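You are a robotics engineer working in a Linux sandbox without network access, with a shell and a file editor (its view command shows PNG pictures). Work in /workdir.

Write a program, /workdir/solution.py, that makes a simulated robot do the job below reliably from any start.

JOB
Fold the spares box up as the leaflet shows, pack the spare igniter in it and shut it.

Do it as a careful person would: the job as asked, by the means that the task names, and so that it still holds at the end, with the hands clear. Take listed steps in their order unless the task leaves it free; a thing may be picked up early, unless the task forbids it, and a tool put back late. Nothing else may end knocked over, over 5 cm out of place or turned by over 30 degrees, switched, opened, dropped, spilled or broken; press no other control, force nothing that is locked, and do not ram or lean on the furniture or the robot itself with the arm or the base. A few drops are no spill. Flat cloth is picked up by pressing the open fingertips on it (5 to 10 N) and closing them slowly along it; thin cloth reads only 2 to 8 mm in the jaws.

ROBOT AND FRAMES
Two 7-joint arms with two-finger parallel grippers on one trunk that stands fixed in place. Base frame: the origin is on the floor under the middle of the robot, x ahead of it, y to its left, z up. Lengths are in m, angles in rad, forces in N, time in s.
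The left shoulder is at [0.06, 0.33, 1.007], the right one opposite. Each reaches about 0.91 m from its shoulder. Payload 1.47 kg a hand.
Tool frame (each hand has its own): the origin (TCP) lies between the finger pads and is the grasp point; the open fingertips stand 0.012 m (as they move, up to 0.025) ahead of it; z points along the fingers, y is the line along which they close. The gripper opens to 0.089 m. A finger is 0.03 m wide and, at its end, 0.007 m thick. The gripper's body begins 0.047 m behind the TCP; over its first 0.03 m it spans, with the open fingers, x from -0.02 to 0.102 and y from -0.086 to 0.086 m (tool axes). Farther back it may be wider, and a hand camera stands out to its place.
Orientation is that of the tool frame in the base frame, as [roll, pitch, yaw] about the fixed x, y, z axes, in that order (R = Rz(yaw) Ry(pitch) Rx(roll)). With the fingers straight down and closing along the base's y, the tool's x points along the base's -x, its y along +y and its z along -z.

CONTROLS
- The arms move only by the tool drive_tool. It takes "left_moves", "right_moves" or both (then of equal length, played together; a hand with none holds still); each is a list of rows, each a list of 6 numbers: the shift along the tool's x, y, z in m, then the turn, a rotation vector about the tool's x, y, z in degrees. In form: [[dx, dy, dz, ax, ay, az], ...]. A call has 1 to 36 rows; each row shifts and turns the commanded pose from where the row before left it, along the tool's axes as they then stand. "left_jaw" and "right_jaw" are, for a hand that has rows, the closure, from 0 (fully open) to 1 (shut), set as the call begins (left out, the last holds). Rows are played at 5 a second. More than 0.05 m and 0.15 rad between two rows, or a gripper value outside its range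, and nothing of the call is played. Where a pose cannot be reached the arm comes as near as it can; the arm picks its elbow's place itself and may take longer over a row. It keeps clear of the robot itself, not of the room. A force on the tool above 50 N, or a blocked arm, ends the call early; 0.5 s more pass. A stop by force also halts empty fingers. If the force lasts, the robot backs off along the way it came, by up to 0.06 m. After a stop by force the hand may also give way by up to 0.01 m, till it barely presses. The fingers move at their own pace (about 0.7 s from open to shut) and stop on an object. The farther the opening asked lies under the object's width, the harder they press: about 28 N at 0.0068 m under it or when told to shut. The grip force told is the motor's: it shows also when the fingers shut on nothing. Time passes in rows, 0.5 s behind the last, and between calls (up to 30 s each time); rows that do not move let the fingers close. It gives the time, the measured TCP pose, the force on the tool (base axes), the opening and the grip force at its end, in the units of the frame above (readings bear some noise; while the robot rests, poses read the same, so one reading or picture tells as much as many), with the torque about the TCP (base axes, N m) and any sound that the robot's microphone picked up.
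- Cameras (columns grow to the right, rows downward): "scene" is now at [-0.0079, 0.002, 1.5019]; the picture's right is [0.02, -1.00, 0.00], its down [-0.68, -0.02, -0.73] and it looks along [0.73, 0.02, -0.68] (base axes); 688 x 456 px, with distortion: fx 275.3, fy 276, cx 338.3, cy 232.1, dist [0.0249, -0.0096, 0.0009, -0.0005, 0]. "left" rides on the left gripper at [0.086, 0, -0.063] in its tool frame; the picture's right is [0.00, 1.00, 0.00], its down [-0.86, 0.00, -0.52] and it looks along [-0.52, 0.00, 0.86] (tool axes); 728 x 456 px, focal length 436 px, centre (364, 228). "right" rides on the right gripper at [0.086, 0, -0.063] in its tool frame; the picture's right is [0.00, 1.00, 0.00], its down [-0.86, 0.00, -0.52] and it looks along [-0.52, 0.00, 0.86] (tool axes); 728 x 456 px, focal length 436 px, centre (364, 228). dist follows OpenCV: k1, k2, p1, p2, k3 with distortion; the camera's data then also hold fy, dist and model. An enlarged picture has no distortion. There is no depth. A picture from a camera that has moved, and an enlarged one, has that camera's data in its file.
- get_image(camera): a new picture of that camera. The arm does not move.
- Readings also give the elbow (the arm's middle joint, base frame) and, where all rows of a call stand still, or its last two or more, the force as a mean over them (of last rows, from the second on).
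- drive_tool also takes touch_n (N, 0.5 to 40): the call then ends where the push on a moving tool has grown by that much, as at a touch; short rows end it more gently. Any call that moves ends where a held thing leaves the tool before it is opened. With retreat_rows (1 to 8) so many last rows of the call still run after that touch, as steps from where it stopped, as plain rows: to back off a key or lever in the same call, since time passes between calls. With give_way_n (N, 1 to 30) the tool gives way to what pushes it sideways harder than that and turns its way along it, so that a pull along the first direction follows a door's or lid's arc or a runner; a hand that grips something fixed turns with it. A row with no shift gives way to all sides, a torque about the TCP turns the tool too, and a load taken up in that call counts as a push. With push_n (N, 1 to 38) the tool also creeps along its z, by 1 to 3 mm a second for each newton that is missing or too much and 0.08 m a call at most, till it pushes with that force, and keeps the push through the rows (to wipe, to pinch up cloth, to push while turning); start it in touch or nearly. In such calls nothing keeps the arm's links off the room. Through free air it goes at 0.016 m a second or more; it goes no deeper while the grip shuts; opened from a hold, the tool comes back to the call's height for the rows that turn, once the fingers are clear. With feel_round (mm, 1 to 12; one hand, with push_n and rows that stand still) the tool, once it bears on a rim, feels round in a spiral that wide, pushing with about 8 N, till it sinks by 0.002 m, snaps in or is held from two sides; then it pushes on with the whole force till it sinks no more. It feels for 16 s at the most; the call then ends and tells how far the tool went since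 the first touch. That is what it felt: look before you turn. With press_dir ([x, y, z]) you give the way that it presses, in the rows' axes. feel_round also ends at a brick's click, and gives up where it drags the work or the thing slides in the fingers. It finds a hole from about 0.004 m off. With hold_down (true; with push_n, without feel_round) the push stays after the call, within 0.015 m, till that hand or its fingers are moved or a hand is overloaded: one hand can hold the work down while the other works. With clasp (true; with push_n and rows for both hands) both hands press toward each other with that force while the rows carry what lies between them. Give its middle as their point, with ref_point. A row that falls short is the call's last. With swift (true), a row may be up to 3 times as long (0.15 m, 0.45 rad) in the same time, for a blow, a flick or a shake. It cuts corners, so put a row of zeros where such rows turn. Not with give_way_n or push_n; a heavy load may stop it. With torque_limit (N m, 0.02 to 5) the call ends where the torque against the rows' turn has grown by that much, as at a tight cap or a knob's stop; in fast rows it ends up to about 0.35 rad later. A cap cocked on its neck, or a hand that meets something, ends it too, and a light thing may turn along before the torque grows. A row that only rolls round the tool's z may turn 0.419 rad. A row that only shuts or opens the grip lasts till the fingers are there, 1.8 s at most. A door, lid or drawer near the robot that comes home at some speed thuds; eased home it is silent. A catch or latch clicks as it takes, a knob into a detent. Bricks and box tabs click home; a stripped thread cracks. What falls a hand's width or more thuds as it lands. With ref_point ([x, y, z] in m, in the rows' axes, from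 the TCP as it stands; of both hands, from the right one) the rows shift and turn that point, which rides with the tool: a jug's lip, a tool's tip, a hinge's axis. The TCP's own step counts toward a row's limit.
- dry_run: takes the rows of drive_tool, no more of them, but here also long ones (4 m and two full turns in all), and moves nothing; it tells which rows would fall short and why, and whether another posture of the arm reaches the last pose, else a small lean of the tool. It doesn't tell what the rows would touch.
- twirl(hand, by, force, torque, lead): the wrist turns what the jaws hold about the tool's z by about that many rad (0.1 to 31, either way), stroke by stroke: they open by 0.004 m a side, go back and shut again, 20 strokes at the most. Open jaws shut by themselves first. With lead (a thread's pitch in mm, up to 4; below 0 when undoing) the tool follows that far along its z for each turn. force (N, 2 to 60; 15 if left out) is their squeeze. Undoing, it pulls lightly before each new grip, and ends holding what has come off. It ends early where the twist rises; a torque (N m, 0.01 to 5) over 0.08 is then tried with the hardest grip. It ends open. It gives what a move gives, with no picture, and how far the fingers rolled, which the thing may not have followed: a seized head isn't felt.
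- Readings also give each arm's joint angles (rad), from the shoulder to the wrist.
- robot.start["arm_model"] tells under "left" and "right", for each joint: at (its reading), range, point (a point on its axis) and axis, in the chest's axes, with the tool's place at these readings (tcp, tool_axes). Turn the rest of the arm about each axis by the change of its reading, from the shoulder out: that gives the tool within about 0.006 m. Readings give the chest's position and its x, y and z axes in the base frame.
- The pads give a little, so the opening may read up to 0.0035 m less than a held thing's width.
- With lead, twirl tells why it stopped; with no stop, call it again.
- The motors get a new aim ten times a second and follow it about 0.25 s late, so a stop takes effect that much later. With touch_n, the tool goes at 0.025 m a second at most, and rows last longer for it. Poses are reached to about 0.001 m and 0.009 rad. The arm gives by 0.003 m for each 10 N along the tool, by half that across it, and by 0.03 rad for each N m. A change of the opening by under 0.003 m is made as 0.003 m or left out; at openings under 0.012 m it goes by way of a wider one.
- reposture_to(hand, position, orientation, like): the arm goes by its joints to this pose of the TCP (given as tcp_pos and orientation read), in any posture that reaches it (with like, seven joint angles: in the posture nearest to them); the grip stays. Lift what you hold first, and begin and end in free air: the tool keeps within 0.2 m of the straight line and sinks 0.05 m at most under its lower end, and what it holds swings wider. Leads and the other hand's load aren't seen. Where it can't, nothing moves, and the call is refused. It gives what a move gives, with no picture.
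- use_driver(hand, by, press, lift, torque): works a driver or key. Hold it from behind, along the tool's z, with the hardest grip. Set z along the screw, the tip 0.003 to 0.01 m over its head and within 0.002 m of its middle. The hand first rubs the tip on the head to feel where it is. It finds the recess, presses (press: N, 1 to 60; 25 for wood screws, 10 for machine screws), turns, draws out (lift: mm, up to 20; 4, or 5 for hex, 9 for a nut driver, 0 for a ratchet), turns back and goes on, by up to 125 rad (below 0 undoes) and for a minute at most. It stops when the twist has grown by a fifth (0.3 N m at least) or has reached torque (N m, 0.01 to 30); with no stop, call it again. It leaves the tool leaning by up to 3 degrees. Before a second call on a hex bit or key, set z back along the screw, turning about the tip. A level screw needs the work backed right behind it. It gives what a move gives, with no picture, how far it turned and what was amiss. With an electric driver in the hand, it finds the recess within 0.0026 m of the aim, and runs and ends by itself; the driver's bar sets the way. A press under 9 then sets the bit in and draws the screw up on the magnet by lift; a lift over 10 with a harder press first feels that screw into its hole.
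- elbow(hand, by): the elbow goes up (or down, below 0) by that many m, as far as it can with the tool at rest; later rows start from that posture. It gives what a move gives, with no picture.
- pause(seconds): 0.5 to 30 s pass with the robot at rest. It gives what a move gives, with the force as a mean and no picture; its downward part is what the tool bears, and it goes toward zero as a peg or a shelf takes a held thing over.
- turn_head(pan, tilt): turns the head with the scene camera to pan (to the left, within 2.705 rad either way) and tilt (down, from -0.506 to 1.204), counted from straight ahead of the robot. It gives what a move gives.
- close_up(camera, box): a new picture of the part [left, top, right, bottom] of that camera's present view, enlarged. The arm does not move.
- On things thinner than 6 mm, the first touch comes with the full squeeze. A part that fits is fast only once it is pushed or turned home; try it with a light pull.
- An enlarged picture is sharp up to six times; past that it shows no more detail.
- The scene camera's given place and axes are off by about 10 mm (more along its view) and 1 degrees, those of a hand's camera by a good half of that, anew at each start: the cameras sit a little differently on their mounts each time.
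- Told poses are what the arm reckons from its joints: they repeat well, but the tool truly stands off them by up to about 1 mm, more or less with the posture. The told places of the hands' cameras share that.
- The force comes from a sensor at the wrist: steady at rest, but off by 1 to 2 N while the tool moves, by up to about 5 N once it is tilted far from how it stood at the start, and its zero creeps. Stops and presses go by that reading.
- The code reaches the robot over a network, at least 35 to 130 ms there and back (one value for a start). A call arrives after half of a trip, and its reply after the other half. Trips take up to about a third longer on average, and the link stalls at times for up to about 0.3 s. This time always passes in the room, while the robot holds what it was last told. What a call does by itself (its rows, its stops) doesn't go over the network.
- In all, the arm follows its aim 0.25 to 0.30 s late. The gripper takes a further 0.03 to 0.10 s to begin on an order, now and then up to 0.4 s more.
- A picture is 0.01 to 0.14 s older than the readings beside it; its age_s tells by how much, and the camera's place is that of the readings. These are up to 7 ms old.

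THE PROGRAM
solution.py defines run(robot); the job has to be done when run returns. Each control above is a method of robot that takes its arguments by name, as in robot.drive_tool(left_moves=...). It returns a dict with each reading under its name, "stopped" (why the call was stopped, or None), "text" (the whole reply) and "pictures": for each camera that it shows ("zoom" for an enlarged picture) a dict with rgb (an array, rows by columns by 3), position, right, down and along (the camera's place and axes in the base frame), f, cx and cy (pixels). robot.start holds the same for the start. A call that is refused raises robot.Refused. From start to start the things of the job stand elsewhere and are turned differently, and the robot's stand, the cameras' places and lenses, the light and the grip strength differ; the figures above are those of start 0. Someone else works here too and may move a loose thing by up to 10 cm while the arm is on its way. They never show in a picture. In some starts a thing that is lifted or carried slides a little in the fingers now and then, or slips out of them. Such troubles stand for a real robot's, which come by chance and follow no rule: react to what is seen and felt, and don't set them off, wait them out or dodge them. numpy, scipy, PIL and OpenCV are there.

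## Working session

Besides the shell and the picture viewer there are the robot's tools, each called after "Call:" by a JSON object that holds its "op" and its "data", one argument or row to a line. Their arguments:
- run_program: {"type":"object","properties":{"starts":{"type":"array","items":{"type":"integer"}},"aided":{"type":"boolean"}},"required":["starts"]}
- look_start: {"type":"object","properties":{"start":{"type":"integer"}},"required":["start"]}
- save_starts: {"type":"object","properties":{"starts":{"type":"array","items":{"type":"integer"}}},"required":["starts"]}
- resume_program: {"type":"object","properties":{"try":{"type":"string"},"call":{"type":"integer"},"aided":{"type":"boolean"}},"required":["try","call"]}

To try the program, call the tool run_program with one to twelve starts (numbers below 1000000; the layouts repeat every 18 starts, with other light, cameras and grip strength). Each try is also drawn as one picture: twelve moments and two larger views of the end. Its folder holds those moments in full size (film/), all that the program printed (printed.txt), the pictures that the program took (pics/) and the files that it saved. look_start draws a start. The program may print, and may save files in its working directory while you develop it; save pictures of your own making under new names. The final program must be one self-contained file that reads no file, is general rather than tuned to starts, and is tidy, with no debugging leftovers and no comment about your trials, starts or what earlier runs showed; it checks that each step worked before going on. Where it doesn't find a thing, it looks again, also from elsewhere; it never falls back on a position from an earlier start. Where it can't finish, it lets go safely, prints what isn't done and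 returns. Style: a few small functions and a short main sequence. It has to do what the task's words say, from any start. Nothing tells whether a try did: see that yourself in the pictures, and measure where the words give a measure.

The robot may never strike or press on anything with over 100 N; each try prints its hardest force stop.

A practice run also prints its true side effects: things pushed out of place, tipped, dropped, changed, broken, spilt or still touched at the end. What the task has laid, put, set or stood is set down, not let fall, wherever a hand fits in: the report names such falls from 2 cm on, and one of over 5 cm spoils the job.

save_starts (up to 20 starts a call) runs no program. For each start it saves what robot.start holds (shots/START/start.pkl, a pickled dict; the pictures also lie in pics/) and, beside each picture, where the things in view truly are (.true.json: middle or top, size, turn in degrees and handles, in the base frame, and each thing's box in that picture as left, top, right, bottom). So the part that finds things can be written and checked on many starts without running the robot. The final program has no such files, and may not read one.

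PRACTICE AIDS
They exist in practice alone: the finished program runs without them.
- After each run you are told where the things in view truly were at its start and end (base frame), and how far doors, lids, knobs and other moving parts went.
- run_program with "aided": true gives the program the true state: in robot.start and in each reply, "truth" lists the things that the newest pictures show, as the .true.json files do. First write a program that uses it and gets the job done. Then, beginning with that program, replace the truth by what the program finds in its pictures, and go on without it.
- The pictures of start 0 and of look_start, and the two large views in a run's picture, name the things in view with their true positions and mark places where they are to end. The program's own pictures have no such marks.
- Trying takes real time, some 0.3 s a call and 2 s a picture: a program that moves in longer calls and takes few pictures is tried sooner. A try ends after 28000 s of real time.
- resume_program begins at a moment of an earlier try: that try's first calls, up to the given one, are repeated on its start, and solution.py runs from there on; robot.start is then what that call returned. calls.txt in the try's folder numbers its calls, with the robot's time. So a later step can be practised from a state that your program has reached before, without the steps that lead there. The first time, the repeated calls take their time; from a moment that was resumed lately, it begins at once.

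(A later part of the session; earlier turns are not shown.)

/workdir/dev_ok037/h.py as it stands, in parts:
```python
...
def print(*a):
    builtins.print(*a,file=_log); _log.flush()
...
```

Call:
{"op": "run_program", "data": {
  "starts": [5000,5001,5002,5003,5004,5005,5006,5007,5008]
}}

```text
start 5000: the program ran to its end; ended at 819 s after 390 calls; force stops 0; side effects: none; picture: runs/080_start5000/film.png
truly, at the start (base frame, m): spares box middle [0.648, 0.087, 0.741], turned -12.0 degrees; spare igniter middle [0.554, -0.134, 0.756], turned 6.0 degrees; spares box inside top [0.649, 0.088, 0.743], turned -12.0 degrees; spares box left back ear middle [0.559, 0.198, 0.741], turned to 0.0 degrees (shut 90.0, open 0.0); spares box left side middle [0.54, 0.11, 0.741], turned to 0.0 degrees (shut 90.0, open 0.0); spares box left front ear middle [0.521, 0.019, 0.741], turned to -0.0 degrees (shut 90.0, open 0.0); spares box inner wall middle [0.618, -0.055, 0.741], turned to 0.0 degrees (shut 90.0, open 0.0); spares box left lid wing middle [0.588, 0.283, 0.741], turned to 0.0 degrees (shut 90.0, open 0.0); spares box wall top middle [0.624, -0.029, 0.741], turned to -0.0 degrees (shut 90.0, open 0.0); spares box front wall middle [0.629, -0.002, 0.741], turned to -0.0 degrees (shut 90.0, open 0.0); spares box back wall middle [0.667, 0.175, 0.741], turned to -0.0 degrees (shut 90.0, open 0.0); spares box lid middle [0.685, 0.259, 0.741], turned to -0.0 degrees (shut 90.0, open 0.0)
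truly, at the end (base frame, m): spares box middle [0.478, 0.025, 0.741], turned -2.0 degrees; spares box inside top [0.478, 0.027, 0.743], turned -2.0 degrees
truly, parts that move: spares box left back ear turns from 90 (shut) to 0 (open) degrees: 0 at the start, -23.8 to 146.8 on the way, 89.4 at the end; spares box left side turns from 90 (shut) to 0 (open) degrees: 0 at the start, 0 to 144.6 on the way, 89.2 at the end; spares box left front ear turns from 90 (shut) to 0 (open) degrees: -0 at the start, -23.8 to 142.9 on the way, 89.6 at the end; spares box inner wall turns from 90 (shut) to 0 (open) degrees: 0 at the start, -0.8 to 109.7 on the way, 92.3 at the end; spares box left lid wing turns from 90 (shut) to 0 (open) degrees: 0 at the start, 0 to 155.4 on the way, 91.9 at the end; spares box wall top turns from 90 (shut) to 0 (open) degrees: -0 at the start, -0.1 to 98.4 on the way, 86.9 at the end; spares box front wall turns from 90 (shut) to 0 (open) degrees: -0 at the start, -0 to 90.7 on the way, 89.4 at the end; spares box back wall turns from 90 (shut) to 0 (open) degrees: -0 at the start, -0.1 to 90.5 on the way, 87.3 at the end

start 5001: the program ran to its end; ended at 796 s after 378 calls; force stops 0; side effects: none; picture: runs/080_start5001/film.png
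truly, at the start (base frame, m): spares box middle [0.394, 0.003, 0.741], turned -40.0 degrees; spare igniter middle [0.506, -0.19, 0.756], turned -64.0 degrees; spares box inside top [0.395, 0.004, 0.743], turned -40.0 degrees; spares box left back ear middle [0.369, 0.143, 0.741], turned to 0.0 degrees (shut 90.0, open 0.0); spares box left side middle [0.31, 0.074, 0.741], turned to -0.0 degrees (shut 90.0, open 0.0); spares box back wall middle [0.453, 0.072, 0.741], turned to -0.0 degrees (shut 90.0, open 0.0); spares box left lid wing middle [0.435, 0.204, 0.741], turned to 0.0 degrees (shut 90.0, open 0.0); spares box lid middle [0.509, 0.137, 0.741], turned to -0.0 degrees (shut 90.0, open 0.0); spares box right front ear middle [0.418, -0.14, 0.741], turned to -0.0 degrees (shut 90.0, open 0.0); spares box left front ear middle [0.25, 0.004, 0.741], turned to -0.0 degrees (shut 90.0, open 0.0); spares box front wall middle [0.335, -0.067, 0.741], turned to -0.0 degrees (shut 90.0, open 0.0); spares box inner wall middle [0.3, -0.108, 0.741], turned to -0.0 degrees (shut 90.0, open 0.0); spares box right back ear middle [0.537, -0.001, 0.741], turned to 0.0 degrees (shut 90.0, open 0.0); spares box right side middle [0.478, -0.069, 0.741], turned to -0.0 degrees (shut 90.0, open 0.0); spares box wall top middle [0.318, -0.087, 0.741], turned to -0.0 degrees (shut 90.0, open 0.0); spares box lid flap middle [0.561, 0.198, 0.741], turned to 0.0 degrees (shut 90.0, open 0.0)
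truly, at the end (base frame, m): spares box middle [0.377, 0.026, 0.741], turned -1.0 degrees; spare igniter middle [0.381, 0.025, 0.759], turned -1.0 degrees; spares box inside top [0.377, 0.028, 0.743], turned -1.0 degrees; spares box back wall middle [0.378, 0.094, 0.766], turned to 87.4 degrees (shut 90.0, open 0.0)
truly, parts that move: spares box left back ear turns from 90 (shut) to 0 (open) degrees: 0 at the start, -23.3 to 144.6 on the way, 89.4 at the end; spares box left side turns from 90 (shut) to 0 (open) degrees: -0 at the start, -0 to 144.4 on the way, 89.3 at the end; spares box back wall turns from 90 (shut) to 0 (open) degrees: -0 at the start, -0.1 to 90.5 on the way, 87.4 at the end; spares box left lid wing turns from 90 (shut) to 0 (open) degrees: 0 at the start, 0 to 155 on the way, 91.7 at the end; spares box lid turns from 90 (shut) to 0 (open) degrees: -0 at the start, -0.2 to 93.2 on the way, 93.2 at the end; spares box right front ear turns from 90 (shut) to 0 (open) degrees: -0 at the start, -27.8 to 143.5 on the way, 89.6 at the end; spares box left front ear turns from 90 (shut) to 0 (open) degrees: -0 at the start, -23.3 to 144.7 on the way, 89.6 at the end; spares box front wall turns from 90 (shut) to 0 (open) degrees: -0 at the start, -0.1 to 90.8 on the way, 89.4 at the end

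start 5002: the program ran to its end; ended at 834 s after 384 calls; force stops 0; side effects: none; picture: runs/080_start5002/film.png
truly, at the start (base frame, m): spares box middle [0.541, 0.136, 0.741], turned 160.0 degrees; spare igniter middle [0.653, -0.193, 0.756], turned 31.0 degrees; spares box inside top [0.541, 0.135, 0.743], turned 160.0 degrees; spares box left lid wing middle [0.575, -0.066, 0.741], turned to 0.0 degrees (shut 90.0, open 0.0); spares box right side middle [0.437, 0.174, 0.741], turned to 0.0 degrees (shut 90.0, open 0.0); spares box lid flap middle [0.454, -0.106, 0.741], turned to 0.0 degrees (shut 90.0, open 0.0); spares box right back ear middle [0.407, 0.089, 0.741], turned to 0.0 degrees (shut 90.0, open 0.0); spares box right front ear middle [0.469, 0.261, 0.741], turned to -0.0 degrees (shut 90.0, open 0.0); spares box back wall middle [0.511, 0.051, 0.741], turned to -0.0 degrees (shut 90.0, open 0.0); spares box front wall middle [0.572, 0.222, 0.741], turned to -0.0 degrees (shut 90.0, open 0.0); spares box lid middle [0.482, -0.03, 0.741], turned to -0.0 degrees (shut 90.0, open 0.0); spares box wall top middle [0.581, 0.247, 0.741], turned to -0.0 degrees (shut 90.0, open 0.0); spares box right lid wing middle [0.387, 0.001, 0.741], turned to 0.0 degrees (shut 90.0, open 0.0); spares box inner wall middle [0.59, 0.273, 0.741], turned to 0.0 degrees (shut 90.0, open 0.0); spares box left back ear middle [0.615, 0.014, 0.741], turned to 0.0 degrees (shut 90.0, open 0.0); spares box left side middle [0.646, 0.099, 0.741], turned to 0.0 degrees (shut 90.0, open 0.0)
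truly, at the end (base frame, m): spares box middle [0.483, -0.03, 0.741], turned 180.0 degrees; spare igniter middle [0.485, -0.032, 0.759], turned 0.0 degrees
truly, parts that move: spares box left lid wing turns from 90 (shut) to 0 (open) degrees: 0 at the start, 0 to 154.9 on the way, 91.7 at the end; spares box right side turns from 90 (shut) to 0 (open) degrees: 0 at the start, 0 to 144.3 on the way, 89.5 at the end; spares box lid flap turns from 90 (shut) to 0 (open) degrees: 0 at the start, -0.1 to 103.2 on the way, 86.1 at the end; spares box right back ear turns from 90 (shut) to 0 (open) degrees: 0 at the start, -23 to 144.2 on the way, 89.4 at the end; spares box right front ear turns from 90 (shut) to 0 (open) degrees: -0 at the start, -23 to 144.7 on the way, 89.6 at the end; spares box back wall turns from 90 (shut) to 0 (open) degrees: -0 at the start, -0.1 to 90.5 on the way, 87.4 at the end; spares box front wall turns from 90 (shut) to 0 (open) degrees: -0 at the start, -0 to 90.5 on the way, 89.4 at the end; spares box lid turns from 90 (shut) to 0 (open) degrees: -0 at the start, -0.3 to 93.6 on the way, 93.6 at the end

start 5003: the program ran to its end; ended at 818 s after 379 calls; force stops 0; side effects: none; picture: runs/080_start5003/film.png
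truly, at the start (base frame, m): spares box middle [0.492, 0.19, 0.741], turned -14.0 degrees; spare igniter middle [0.579, -0.12, 0.756], turned 29.0 degrees; spares box inside top [0.493, 0.192, 0.743], turned -14.0 degrees; spares box back wall middle [0.514, 0.278, 0.741], turned to -0.0 degrees (shut 90.0, open 0.0); spares box left back ear middle [0.406, 0.304, 0.741], turned to 0.0 degrees (shut 90.0, open 0.0); spares box left side middle [0.385, 0.217, 0.741], turned to -0.0 degrees (shut 90.0, open 0.0); spares box lid middle [0.534, 0.361, 0.741], turned to -0.0 degrees (shut 90.0, open 0.0); spares box left lid wing middle [0.438, 0.388, 0.741], turned to 0.0 degrees (shut 90.0, open 0.0); spares box right back ear middle [0.621, 0.251, 0.741], turned to 0.0 degrees (shut 90.0, open 0.0); spares box right side middle [0.6, 0.164, 0.741], turned to -0.0 degrees (shut 90.0, open 0.0); spares box right lid wing middle [0.632, 0.34, 0.741], turned to 0.0 degrees (shut 90.0, open 0.0); spares box front wall middle [0.47, 0.102, 0.741], turned to -0.0 degrees (shut 90.0, open 0.0); spares box lid flap middle [0.554, 0.44, 0.741], turned to 0.0 degrees (shut 90.0, open 0.0); spares box left front ear middle [0.363, 0.127, 0.741], turned to -0.0 degrees (shut 90.0, open 0.0); spares box wall top middle [0.464, 0.075, 0.741], turned to -0.0 degrees (shut 90.0, open 0.0); spares box inner wall middle [0.458, 0.049, 0.741], turned to 0.0 degrees (shut 90.0, open 0.0)
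truly, at the end (base frame, m): spares box middle [0.476, -0.008, 0.741], turned -3.0 degrees
truly, parts that move: spares box back wall turns from 90 (shut) to 0 (open) degrees: -0 at the start, -0.1 to 90.5 on the way, 87.4 at the end; spares box left back ear turns from 90 (shut) to 0 (open) degrees: 0 at the start, -29.5 to 144.9 on the way, 89.4 at the end; spares box left side turns from 90 (shut) to 0 (open) degrees: -0 at the start, -0 to 147.1 on the way, 89.6 at the end; spares box lid turns from 90 (shut) to 0 (open) degrees: -0 at the start, -0.4 to 92.7 on the way, 92.7 at the end; spares box left lid wing turns from 90 (shut) to 0 (open) degrees: 0 at the start, 0 to 154.1 on the way, 91.2 at the end; spares box right back ear turns from 90 (shut) to 0 (open) degrees: 0 at the start, -27.9 to 145.5 on the way, 89.4 at the end; spares box right side turns from 90 (shut) to 0 (open) degrees: -0 at the start, -0 to 146.5 on the way, 89.5 at the end; spares box right lid wing turns from 90 (shut) to 0 (open) degrees: 0 at the start, 0 to 153.6 on the way, 90.8 at the end

start 5004: the program ran to its end; ended at 811 s after 392 calls; force stops 0; side effects: none; picture: runs/080_start5004/film.png
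truly, at the start (base frame, m): spares box middle [0.573, 0.169, 0.741], turned 28.0 degrees; spare igniter middle [0.673, -0.118, 0.756], turned 15.0 degrees; spares box inside top [0.573, 0.17, 0.743], turned 28.0 degrees; spares box right back ear middle [0.63, 0.3, 0.741], turned to 0.0 degrees (shut 90.0, open 0.0); spares box back wall middle [0.531, 0.249, 0.741], turned to -0.0 degrees (shut 90.0, open 0.0); spares box right lid wing middle [0.579, 0.374, 0.741], turned to 0.0 degrees (shut 90.0, open 0.0); spares box lid middle [0.492, 0.325, 0.741], turned to -0.0 degrees (shut 90.0, open 0.0); spares box right side middle [0.672, 0.22, 0.741], turned to 0.0 degrees (shut 90.0, open 0.0); spares box lid flap middle [0.454, 0.397, 0.741], turned to 0.0 degrees (shut 90.0, open 0.0); spares box left back ear middle [0.434, 0.198, 0.741], turned to 0.0 degrees (shut 90.0, open 0.0); spares box left lid wing middle [0.402, 0.281, 0.741], turned to 0.0 degrees (shut 90.0, open 0.0); spares box right front ear middle [0.714, 0.138, 0.741], turned to -0.0 degrees (shut 90.0, open 0.0); spares box front wall middle [0.615, 0.088, 0.741], turned to -0.0 degrees (shut 90.0, open 0.0); spares box left side middle [0.475, 0.118, 0.741], turned to 0.0 degrees (shut 90.0, open 0.0); spares box wall top middle [0.628, 0.064, 0.741], turned to -0.0 degrees (shut 90.0, open 0.0); scrap tray middle [0.67, -0.75, 0.757], turned -90.0 degrees
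truly, at the end (base frame, m): spares box middle [0.479, 0.029, 0.741], turned 1.0 degrees
truly, parts that move: spares box right back ear turns from 90 (shut) to 0 (open) degrees: 0 at the start, -27.9 to 144.7 on the way, 89.4 at the end; spares box back wall turns from 90 (shut) to 0 (open) degrees: -0 at the start, -0.1 to 90.5 on the way, 87.3 at the end; spares box right lid wing turns from 90 (shut) to 0 (open) degrees: 0 at the start, 0 to 153.3 on the way, 90.9 at the end; spares box lid turns from 90 (shut) to 0 (open) degrees: -0 at the start, -0.2 to 92.3 on the way, 92.3 at the end; spares box right side turns from 90 (shut) to 0 (open) degrees: 0 at the start, 0 to 146.6 on the way, 89.6 at the end; spares box lid flap turns from 90 (shut) to 0 (open) degrees: 0 at the start, -0.5 to 104.6 on the way, 87.3 at the end; spares box left back ear turns from 90 (shut) to 0 (open) degrees: 0 at the start, -27.9 to 146.9 on the way, 89.4 at the end; spares box left lid wing turns from 90 (shut) to 0 (open) degrees: 0 at the start, 0 to 154.3 on the way, 91.4 at the end

start 5005: the program ran to its end; ended at 840 s after 403 calls; force stops 0; side effects: none; picture: runs/080_start5005/film.png
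truly, at the start (base frame, m): spares box middle [0.529, 0.178, 0.741], turned 47.0 degrees; spare igniter middle [0.689, -0.119, 0.756], turned 58.0 degrees; spares box inside top [0.527, 0.179, 0.743], turned 47.0 degrees; spares box lid middle [0.4, 0.298, 0.741], turned to -0.0 degrees (shut 90.0, open 0.0); spares box lid flap middle [0.341, 0.354, 0.741], turned to 0.0 degrees (shut 90.0, open 0.0); spares box left lid wing middle [0.33, 0.227, 0.741], turned to 0.0 degrees (shut 90.0, open 0.0); spares box back wall middle [0.462, 0.24, 0.741], turned to -0.0 degrees (shut 90.0, open 0.0); spares box left back ear middle [0.387, 0.159, 0.741], turned to 0.0 degrees (shut 90.0, open 0.0); spares box right lid wing middle [0.466, 0.373, 0.741], turned to 0.0 degrees (shut 90.0, open 0.0); spares box right back ear middle [0.538, 0.32, 0.741], turned to 0.0 degrees (shut 90.0, open 0.0); scrap tray middle [0.62, -0.9, 0.757], turned -90.0 degrees; spares box left side middle [0.453, 0.097, 0.741], turned to 0.0 degrees (shut 90.0, open 0.0); spares box right side middle [0.604, 0.258, 0.741], turned to -0.0 degrees (shut 90.0, open 0.0); spares box front wall middle [0.595, 0.116, 0.741], turned to -0.0 degrees (shut 90.0, open 0.0)
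truly, at the end (base frame, m): spares box middle [0.431, 0.031, 0.741], turned 1.0 degrees; spares box inside top [0.431, 0.032, 0.743], turned 1.0 degrees; spares box left back ear middle [0.371, 0.093, 0.766], turned to 89.4 degrees (shut 90.0, open 0.0); spares box back wall middle [0.43, 0.098, 0.766], turned to 87.4 degrees (shut 90.0, open 0.0)
truly, parts that move: spares box lid turns from 90 (shut) to 0 (open) degrees: -0 at the start, -0.2 to 92.7 on the way, 92.7 at the end; spares box lid flap turns from 90 (shut) to 0 (open) degrees: 0 at the start, -0.3 to 105.5 on the way, 86.9 at the end; spares box left lid wing turns from 90 (shut) to 0 (open) degrees: 0 at the start, 0 to 156 on the way, 92.5 at the end; spares box back wall turns from 90 (shut) to 0 (open) degrees: -0 at the start, -0.1 to 90.5 on the way, 87.4 at the end; spares box left back ear turns from 90 (shut) to 0 (open) degrees: 0 at the start, -25.4 to 145.4 on the way, 89.4 at the end; spares box right lid wing turns from 90 (shut) to 0 (open) degrees: 0 at the start, 0 to 156.9 on the way, 93 at the end; spares box right back ear turns from 90 (shut) to 0 (open) degrees: 0 at the start, -27.9 to 143.8 on the way, 89.4 at the end; spares box left side turns from 90 (shut) to 0 (open) degrees: 0 at the start, 0 to 145.2 on the way, 89.2 at the end

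start 5006: the program ran to its end; ended at 898 s after 425 calls; force stops 0; side effects: none; picture: runs/080_start5006/film.png
truly, at the start (base frame, m): spares box middle [0.428, -0.006, 0.741], turned -55.0 degrees; spare igniter middle [0.444, -0.241, 0.756], turned -78.0 degrees; spares box inside top [0.43, -0.005, 0.743], turned -55.0 degrees; spares box left back ear middle [0.439, 0.136, 0.741], turned to 0.0 degrees (shut 90.0, open 0.0); spares box left lid wing middle [0.518, 0.178, 0.741], turned to 0.0 degrees (shut 90.0, open 0.0); spares box left side middle [0.365, 0.085, 0.741], turned to 0.0 degrees (shut 90.0, open 0.0); spares box back wall middle [0.503, 0.046, 0.741], turned to -0.0 degrees (shut 90.0, open 0.0); spares box lid middle [0.573, 0.094, 0.741], turned to -0.0 degrees (shut 90.0, open 0.0); spares box right front ear middle [0.415, -0.15, 0.741], turned to -0.0 degrees (shut 90.0, open 0.0); spares box right side middle [0.491, -0.097, 0.741], turned to 0.0 degrees (shut 90.0, open 0.0); spares box left front ear middle [0.289, 0.032, 0.741], turned to -0.0 degrees (shut 90.0, open 0.0); spares box lid flap middle [0.639, 0.141, 0.741], turned to 0.0 degrees (shut 90.0, open 0.0); spares box front wall middle [0.354, -0.058, 0.741], turned to -0.0 degrees (shut 90.0, open 0.0); spares box right back ear middle [0.565, -0.045, 0.741], turned to 0.0 degrees (shut 90.0, open 0.0); spares box right lid wing middle [0.632, 0.014, 0.741], turned to 0.0 degrees (shut 90.0, open 0.0); spares box wall top middle [0.331, -0.073, 0.741], turned to -0.0 degrees (shut 90.0, open 0.0)
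truly, at the end (base frame, m): spares box middle [0.381, 0.03, 0.741], turned 0.0 degrees; spares box inside top [0.381, 0.032, 0.743], turned 0.0 degrees; spares box back wall middle [0.381, 0.098, 0.766], turned to 87.4 degrees (shut 90.0, open 0.0); spares box left back ear middle [0.321, 0.094, 0.766], turned to 89.4 degrees (shut 90.0, open 0.0)
truly, parts that move: spares box left back ear turns from 90 (shut) to 0 (open) degrees: 0 at the start, -21.7 to 146.1 on the way, 89.4 at the end; spares box left lid wing turns from 90 (shut) to 0 (open) degrees: 0 at the start, 0 to 154.3 on the way, 91.3 at the end; spares box left side turns from 90 (shut) to 0 (open) degrees: 0 at the start, 0 to 143.8 on the way, 89.4 at the end; spares box back wall turns from 90 (shut) to 0 (open) degrees: -0 at the start, -0.1 to 90.5 on the way, 87.4 at the end; spares box lid turns from 90 (shut) to 0 (open) degrees: -0 at the start, -0.2 to 93.4 on the way, 93.4 at the end; spares box right front ear turns from 90 (shut) to 0 (open) degrees: -0 at the start, -27.9 to 143.8 on the way, 89.6 at the end; spares box right side turns from 90 (shut) to 0 (open) degrees: 0 at the start, 0 to 146.5 on the way, 89.4 at the end; spares box left front ear turns from 90 (shut) to 0 (open) degrees: -0 at the start, -21.7 to 143 on the way, 89.6 at the end

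start 5007: the program ran to its end; ended at 809 s after 387 calls; force stops 0; side effects: none; picture: runs/080_start5007/film.png
truly, at the start (base frame, m): spares box middle [0.478, 0.163, 0.741], turned -164.0 degrees; spare igniter middle [0.663, -0.305, 0.756], turned -169.0 degrees; spares box inside top [0.478, 0.162, 0.743], turned -164.0 degrees; spares box right side middle [0.372, 0.132, 0.741], turned to 0.0 degrees (shut 90.0, open 0.0); spares box front wall middle [0.453, 0.251, 0.741], turned to -0.0 degrees (shut 90.0, open 0.0); spares box right front ear middle [0.346, 0.221, 0.741], turned to -0.0 degrees (shut 90.0, open 0.0); spares box wall top middle [0.445, 0.277, 0.741], turned to -0.0 degrees (shut 90.0, open 0.0); spares box back wall middle [0.503, 0.076, 0.741], turned to -0.0 degrees (shut 90.0, open 0.0); spares box right back ear middle [0.397, 0.046, 0.741], turned to 0.0 degrees (shut 90.0, open 0.0); spares box inner wall middle [0.437, 0.303, 0.741], turned to 0.0 degrees (shut 90.0, open 0.0); spares box left side middle [0.584, 0.194, 0.741], turned to 0.0 degrees (shut 90.0, open 0.0); spares box left front ear middle [0.558, 0.283, 0.741], turned to -0.0 degrees (shut 90.0, open 0.0); spares box left back ear middle [0.609, 0.108, 0.741], turned to 0.0 degrees (shut 90.0, open 0.0); spares box lid middle [0.527, -0.006, 0.741], turned to -0.0 degrees (shut 90.0, open 0.0); spares box right lid wing middle [0.432, -0.037, 0.741], turned to 0.0 degrees (shut 90.0, open 0.0); scrap tray middle [0.62, -0.9, 0.757], turned -90.0 degrees
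truly, at the end (base frame, m): spares box middle [0.423, -0.023, 0.741], turned 180.0 degrees; spare igniter middle [0.425, -0.019, 0.759], turned 179.0 degrees
truly, parts that move: spares box right side turns from 90 (shut) to 0 (open) degrees: 0 at the start, 0 to 144.7 on the way, 89.2 at the end; spares box front wall turns from 90 (shut) to 0 (open) degrees: -0 at the start, -0.1 to 90.9 on the way, 89.4 at the end; spares box right front ear turns from 90 (shut) to 0 (open) degrees: -0 at the start, -23.9 to 142.6 on the way, 89.6 at the end; spares box wall top turns from 90 (shut) to 0 (open) degrees: -0 at the start, -0.1 to 98.4 on the way, 87.4 at the end; spares box back wall turns from 90 (shut) to 0 (open) degrees: -0 at the start, -0.1 to 90.5 on the way, 87.3 at the end; spares box right back ear turns from 90 (shut) to 0 (open) degrees: 0 at the start, -23.9 to 146.4 on the way, 89.4 at the end; spares box inner wall turns from 90 (shut) to 0 (open) degrees: 0 at the start, -0.9 to 109.3 on the way, 91.8 at the end; spares box left side turns from 90 (shut) to 0 (open) degrees: 0 at the start, 0 to 146 on the way, 89.8 at the end

start 5008: the program ran to its end; ended at 848 s after 391 calls; force stops 0; side effects: none; picture: runs/080_start5008/film.png
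truly, at the start (base frame, m): spares box middle [0.537, 0.276, 0.741], turned -21.0 degrees; spare igniter middle [0.544, -0.068, 0.756], turned 88.0 degrees; spares box inside top [0.537, 0.278, 0.743], turned -21.0 degrees; spares box left lid wing middle [0.507, 0.479, 0.741], turned to 0.0 degrees (shut 90.0, open 0.0); spares box left back ear middle [0.465, 0.4, 0.741], turned to 0.0 degrees (shut 90.0, open 0.0); spares box lid middle [0.599, 0.441, 0.741], turned to -0.0 degrees (shut 90.0, open 0.0); spares box left side middle [0.433, 0.315, 0.741], turned to 0.0 degrees (shut 90.0, open 0.0); spares box back wall middle [0.569, 0.361, 0.741], turned to -0.0 degrees (shut 90.0, open 0.0); spares box lid flap middle [0.628, 0.517, 0.741], turned to 0.0 degrees (shut 90.0, open 0.0); spares box inner wall middle [0.485, 0.14, 0.741], turned to 0.0 degrees (shut 90.0, open 0.0); spares box left front ear middle [0.401, 0.229, 0.741], turned to -0.0 degrees (shut 90.0, open 0.0); spares box right lid wing middle [0.694, 0.408, 0.741], turned to 0.0 degrees (shut 90.0, open 0.0); spares box wall top middle [0.495, 0.166, 0.741], turned to -0.0 degrees (shut 90.0, open 0.0); spares box right back ear middle [0.672, 0.321, 0.741], turned to 0.0 degrees (shut 90.0, open 0.0); spares box front wall middle [0.505, 0.191, 0.741], turned to -0.0 degrees (shut 90.0, open 0.0); spares box right front ear middle [0.607, 0.15, 0.741], turned to -0.0 degrees (shut 90.0, open 0.0)
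truly, at the end (base frame, m): spares box middle [0.474, 0.029, 0.741], turned -2.0 degrees
truly, parts that move: spares box left lid wing turns from 90 (shut) to 0 (open) degrees: 0 at the start, 0 to 151.2 on the way, 89.3 at the end; spares box left back ear turns from 90 (shut) to 0 (open) degrees: 0 at the start, -21.9 to 144.6 on the way, 89.4 at the end; spares box lid turns from 90 (shut) to 0 (open) degrees: -0 at the start, -0.3 to 92.9 on the way, 92.9 at the end; spares box left side turns from 90 (shut) to 0 (open) degrees: 0 at the start, 0 to 143.9 on the way, 89.3 at the end; spares box back wall turns from 90 (shut) to 0 (open) degrees: -0 at the start, -0.1 to 90.5 on the way, 87.4 at the end; spares box lid flap turns from 90 (shut) to 0 (open) degrees: 0 at the start, -0.8 to 102.9 on the way, 86.7 at the end; spares box inner wall turns from 90 (shut) to 0 (open) degrees: 0 at the start, -1.4 to 108.6 on the way, 91.9 at the end; spares box left front ear turns from 90 (shut) to 0 (open) degrees: -0 at the start, -22 to 144.5 on the way, 89.6 at the end
```

```bash
cd /workdir; for d in runs/080*; do echo "$d: $(grep -vc '^$' $d/printed.txt) printed lines; $(ls $d | paste -sd' ')"; done
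```

```text
runs/080_start5000: 0 printed lines; calls.txt film film.png pics printed.txt solution.py
runs/080_start5001: 0 printed lines; calls.txt film film.png pics printed.txt solution.py
runs/080_start5002: 0 printed lines; calls.txt film film.png pics printed.txt solution.py
runs/080_start5003: 0 printed lines; calls.txt film film.png pics printed.txt solution.py
runs/080_start5004: 0 printed lines; calls.txt film film.png pics printed.txt solution.py
runs/080_start5005: 0 printed lines; calls.txt film film.png pics printed.txt solution.py
runs/080_start5006: 0 printed lines; calls.txt film film.png pics printed.txt solution.py
runs/080_start5007: 0 printed lines; calls.txt film film.png pics printed.txt solution.py
runs/080_start5008: 0 printed lines; calls.txt film film.png pics printed.txt solution.py
```

```bash
cd /workdir; ls runs/080_start5000/film runs/080_start5000/pics | tr '\n' ' ' | cut -c1-1200; python3 -c "
from PIL import Image; print(Image.open('runs/080_start5000/film.png').size)"
```

```text
runs/080_start5000/film: 00_0s.png 01_30s.png 02_61s.png 03_97s.png 04_128s.png 05_181s.png 06_227s.png 07_335s.png 08_414s.png 09_584s.png 10_701s.png 11_819s.png  runs/080_start5000/pics: 000_left.json 000_left.png 000_right.json 000_right.png 000_scene.json 000_scene.png 008_scene.json 008_scene.png 009_zoom.json 009_zoom.png 011_left.json 011_left.png 014_left.json 014_left.png 017_left.json 017_left.png 021_zoom.json 021_zoom.png 023_zoom.json 023_zoom.png 030_zoom.json 030_zoom.png 031_zoom.json 031_zoom.png 032_zoom.json 032_zoom.png 036_right.json 036_right.png 051_zoom.json 051_zoom.png 053_zoom.json 053_zoom.png 070_zoom.json 070_zoom.png 072_zoom.json 072_zoom.png 088_zoom.json 088_zoom.png 090_zoom.json 090_zoom.png 106_zoom.json 106_zoom.png 108_zoom.json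 108_zoom.png 123_zoom.json 123_zoom.png 125_zoom.json 125_zoom.png 128_zoom.json 128_zoom.png 171_zoom.json 171_zoom.png 173_zoom.json 173_zoom.png 216_zoom.json 216_zoom.png 218_zoom.json 218_zoom.png 231_zoom.json 231_zoom.png 233_zoom.json 233_zoom.png 246_zoom.json 246_zoom.png 248_zoom.json 248_zoom.png 260_zoom.json 260_zoom.png 262_zoom.json 262_zoom.png 275_zoom.json 275_zoom.png 277_zoom.json 277_zoom.png 333
(1280, 1000)
```

View /workdir/runs/080_start5000/film.png

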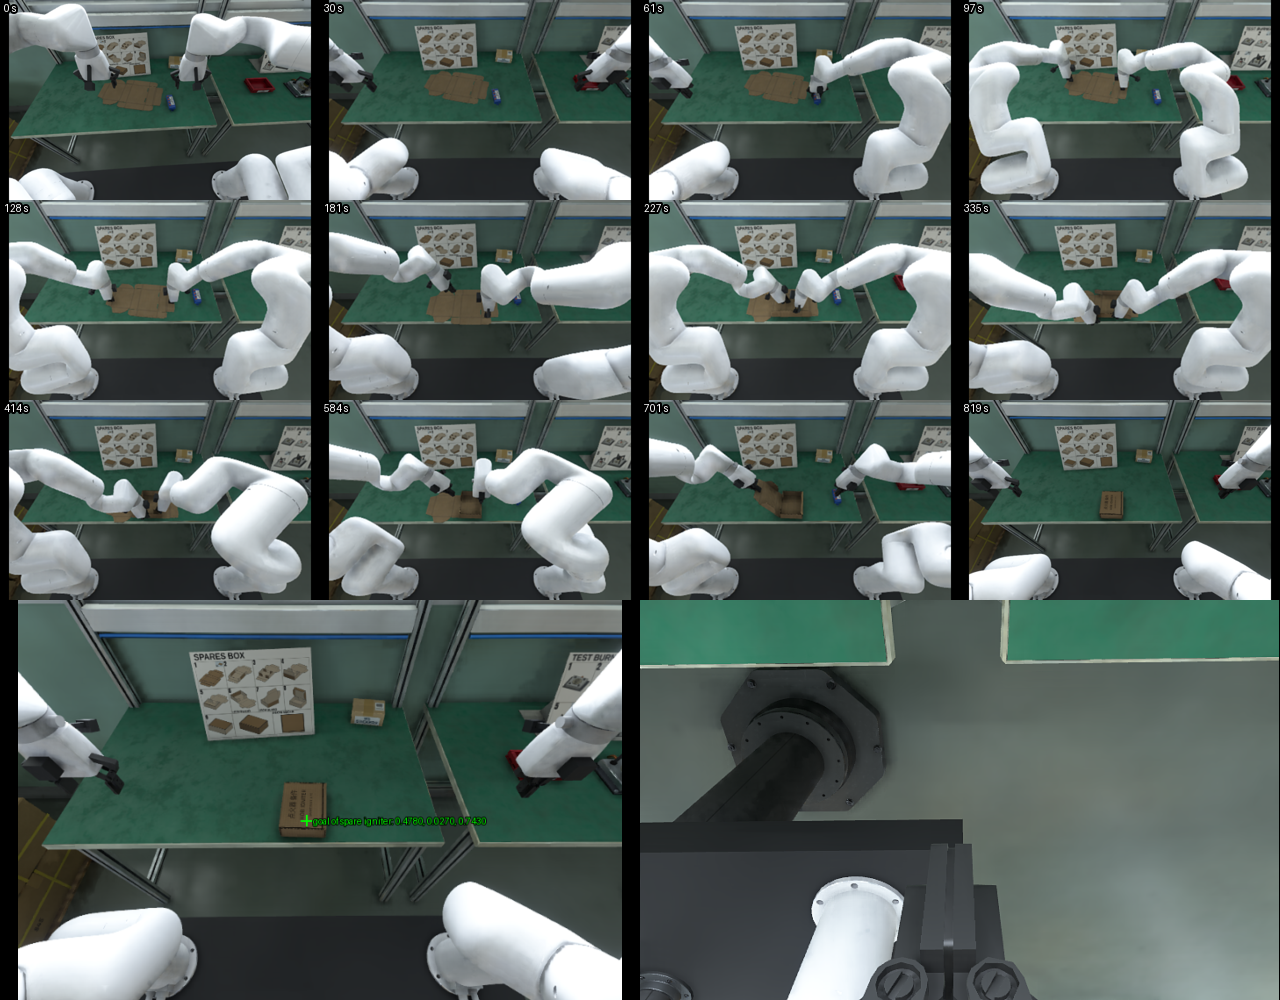

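```bash
cd /workdir && cat src/[a-g]_*.py | cmp - solution.py && wc -l solution.py && ls runs | tail -12
```

```text
1346 solution.py
079_start2040
079_start2041
079_start2042
080_start5000
080_start5001
080_start5002
080_start5003
080_start5004
080_start5005
080_start5006
080_start5007
080_start5008
```

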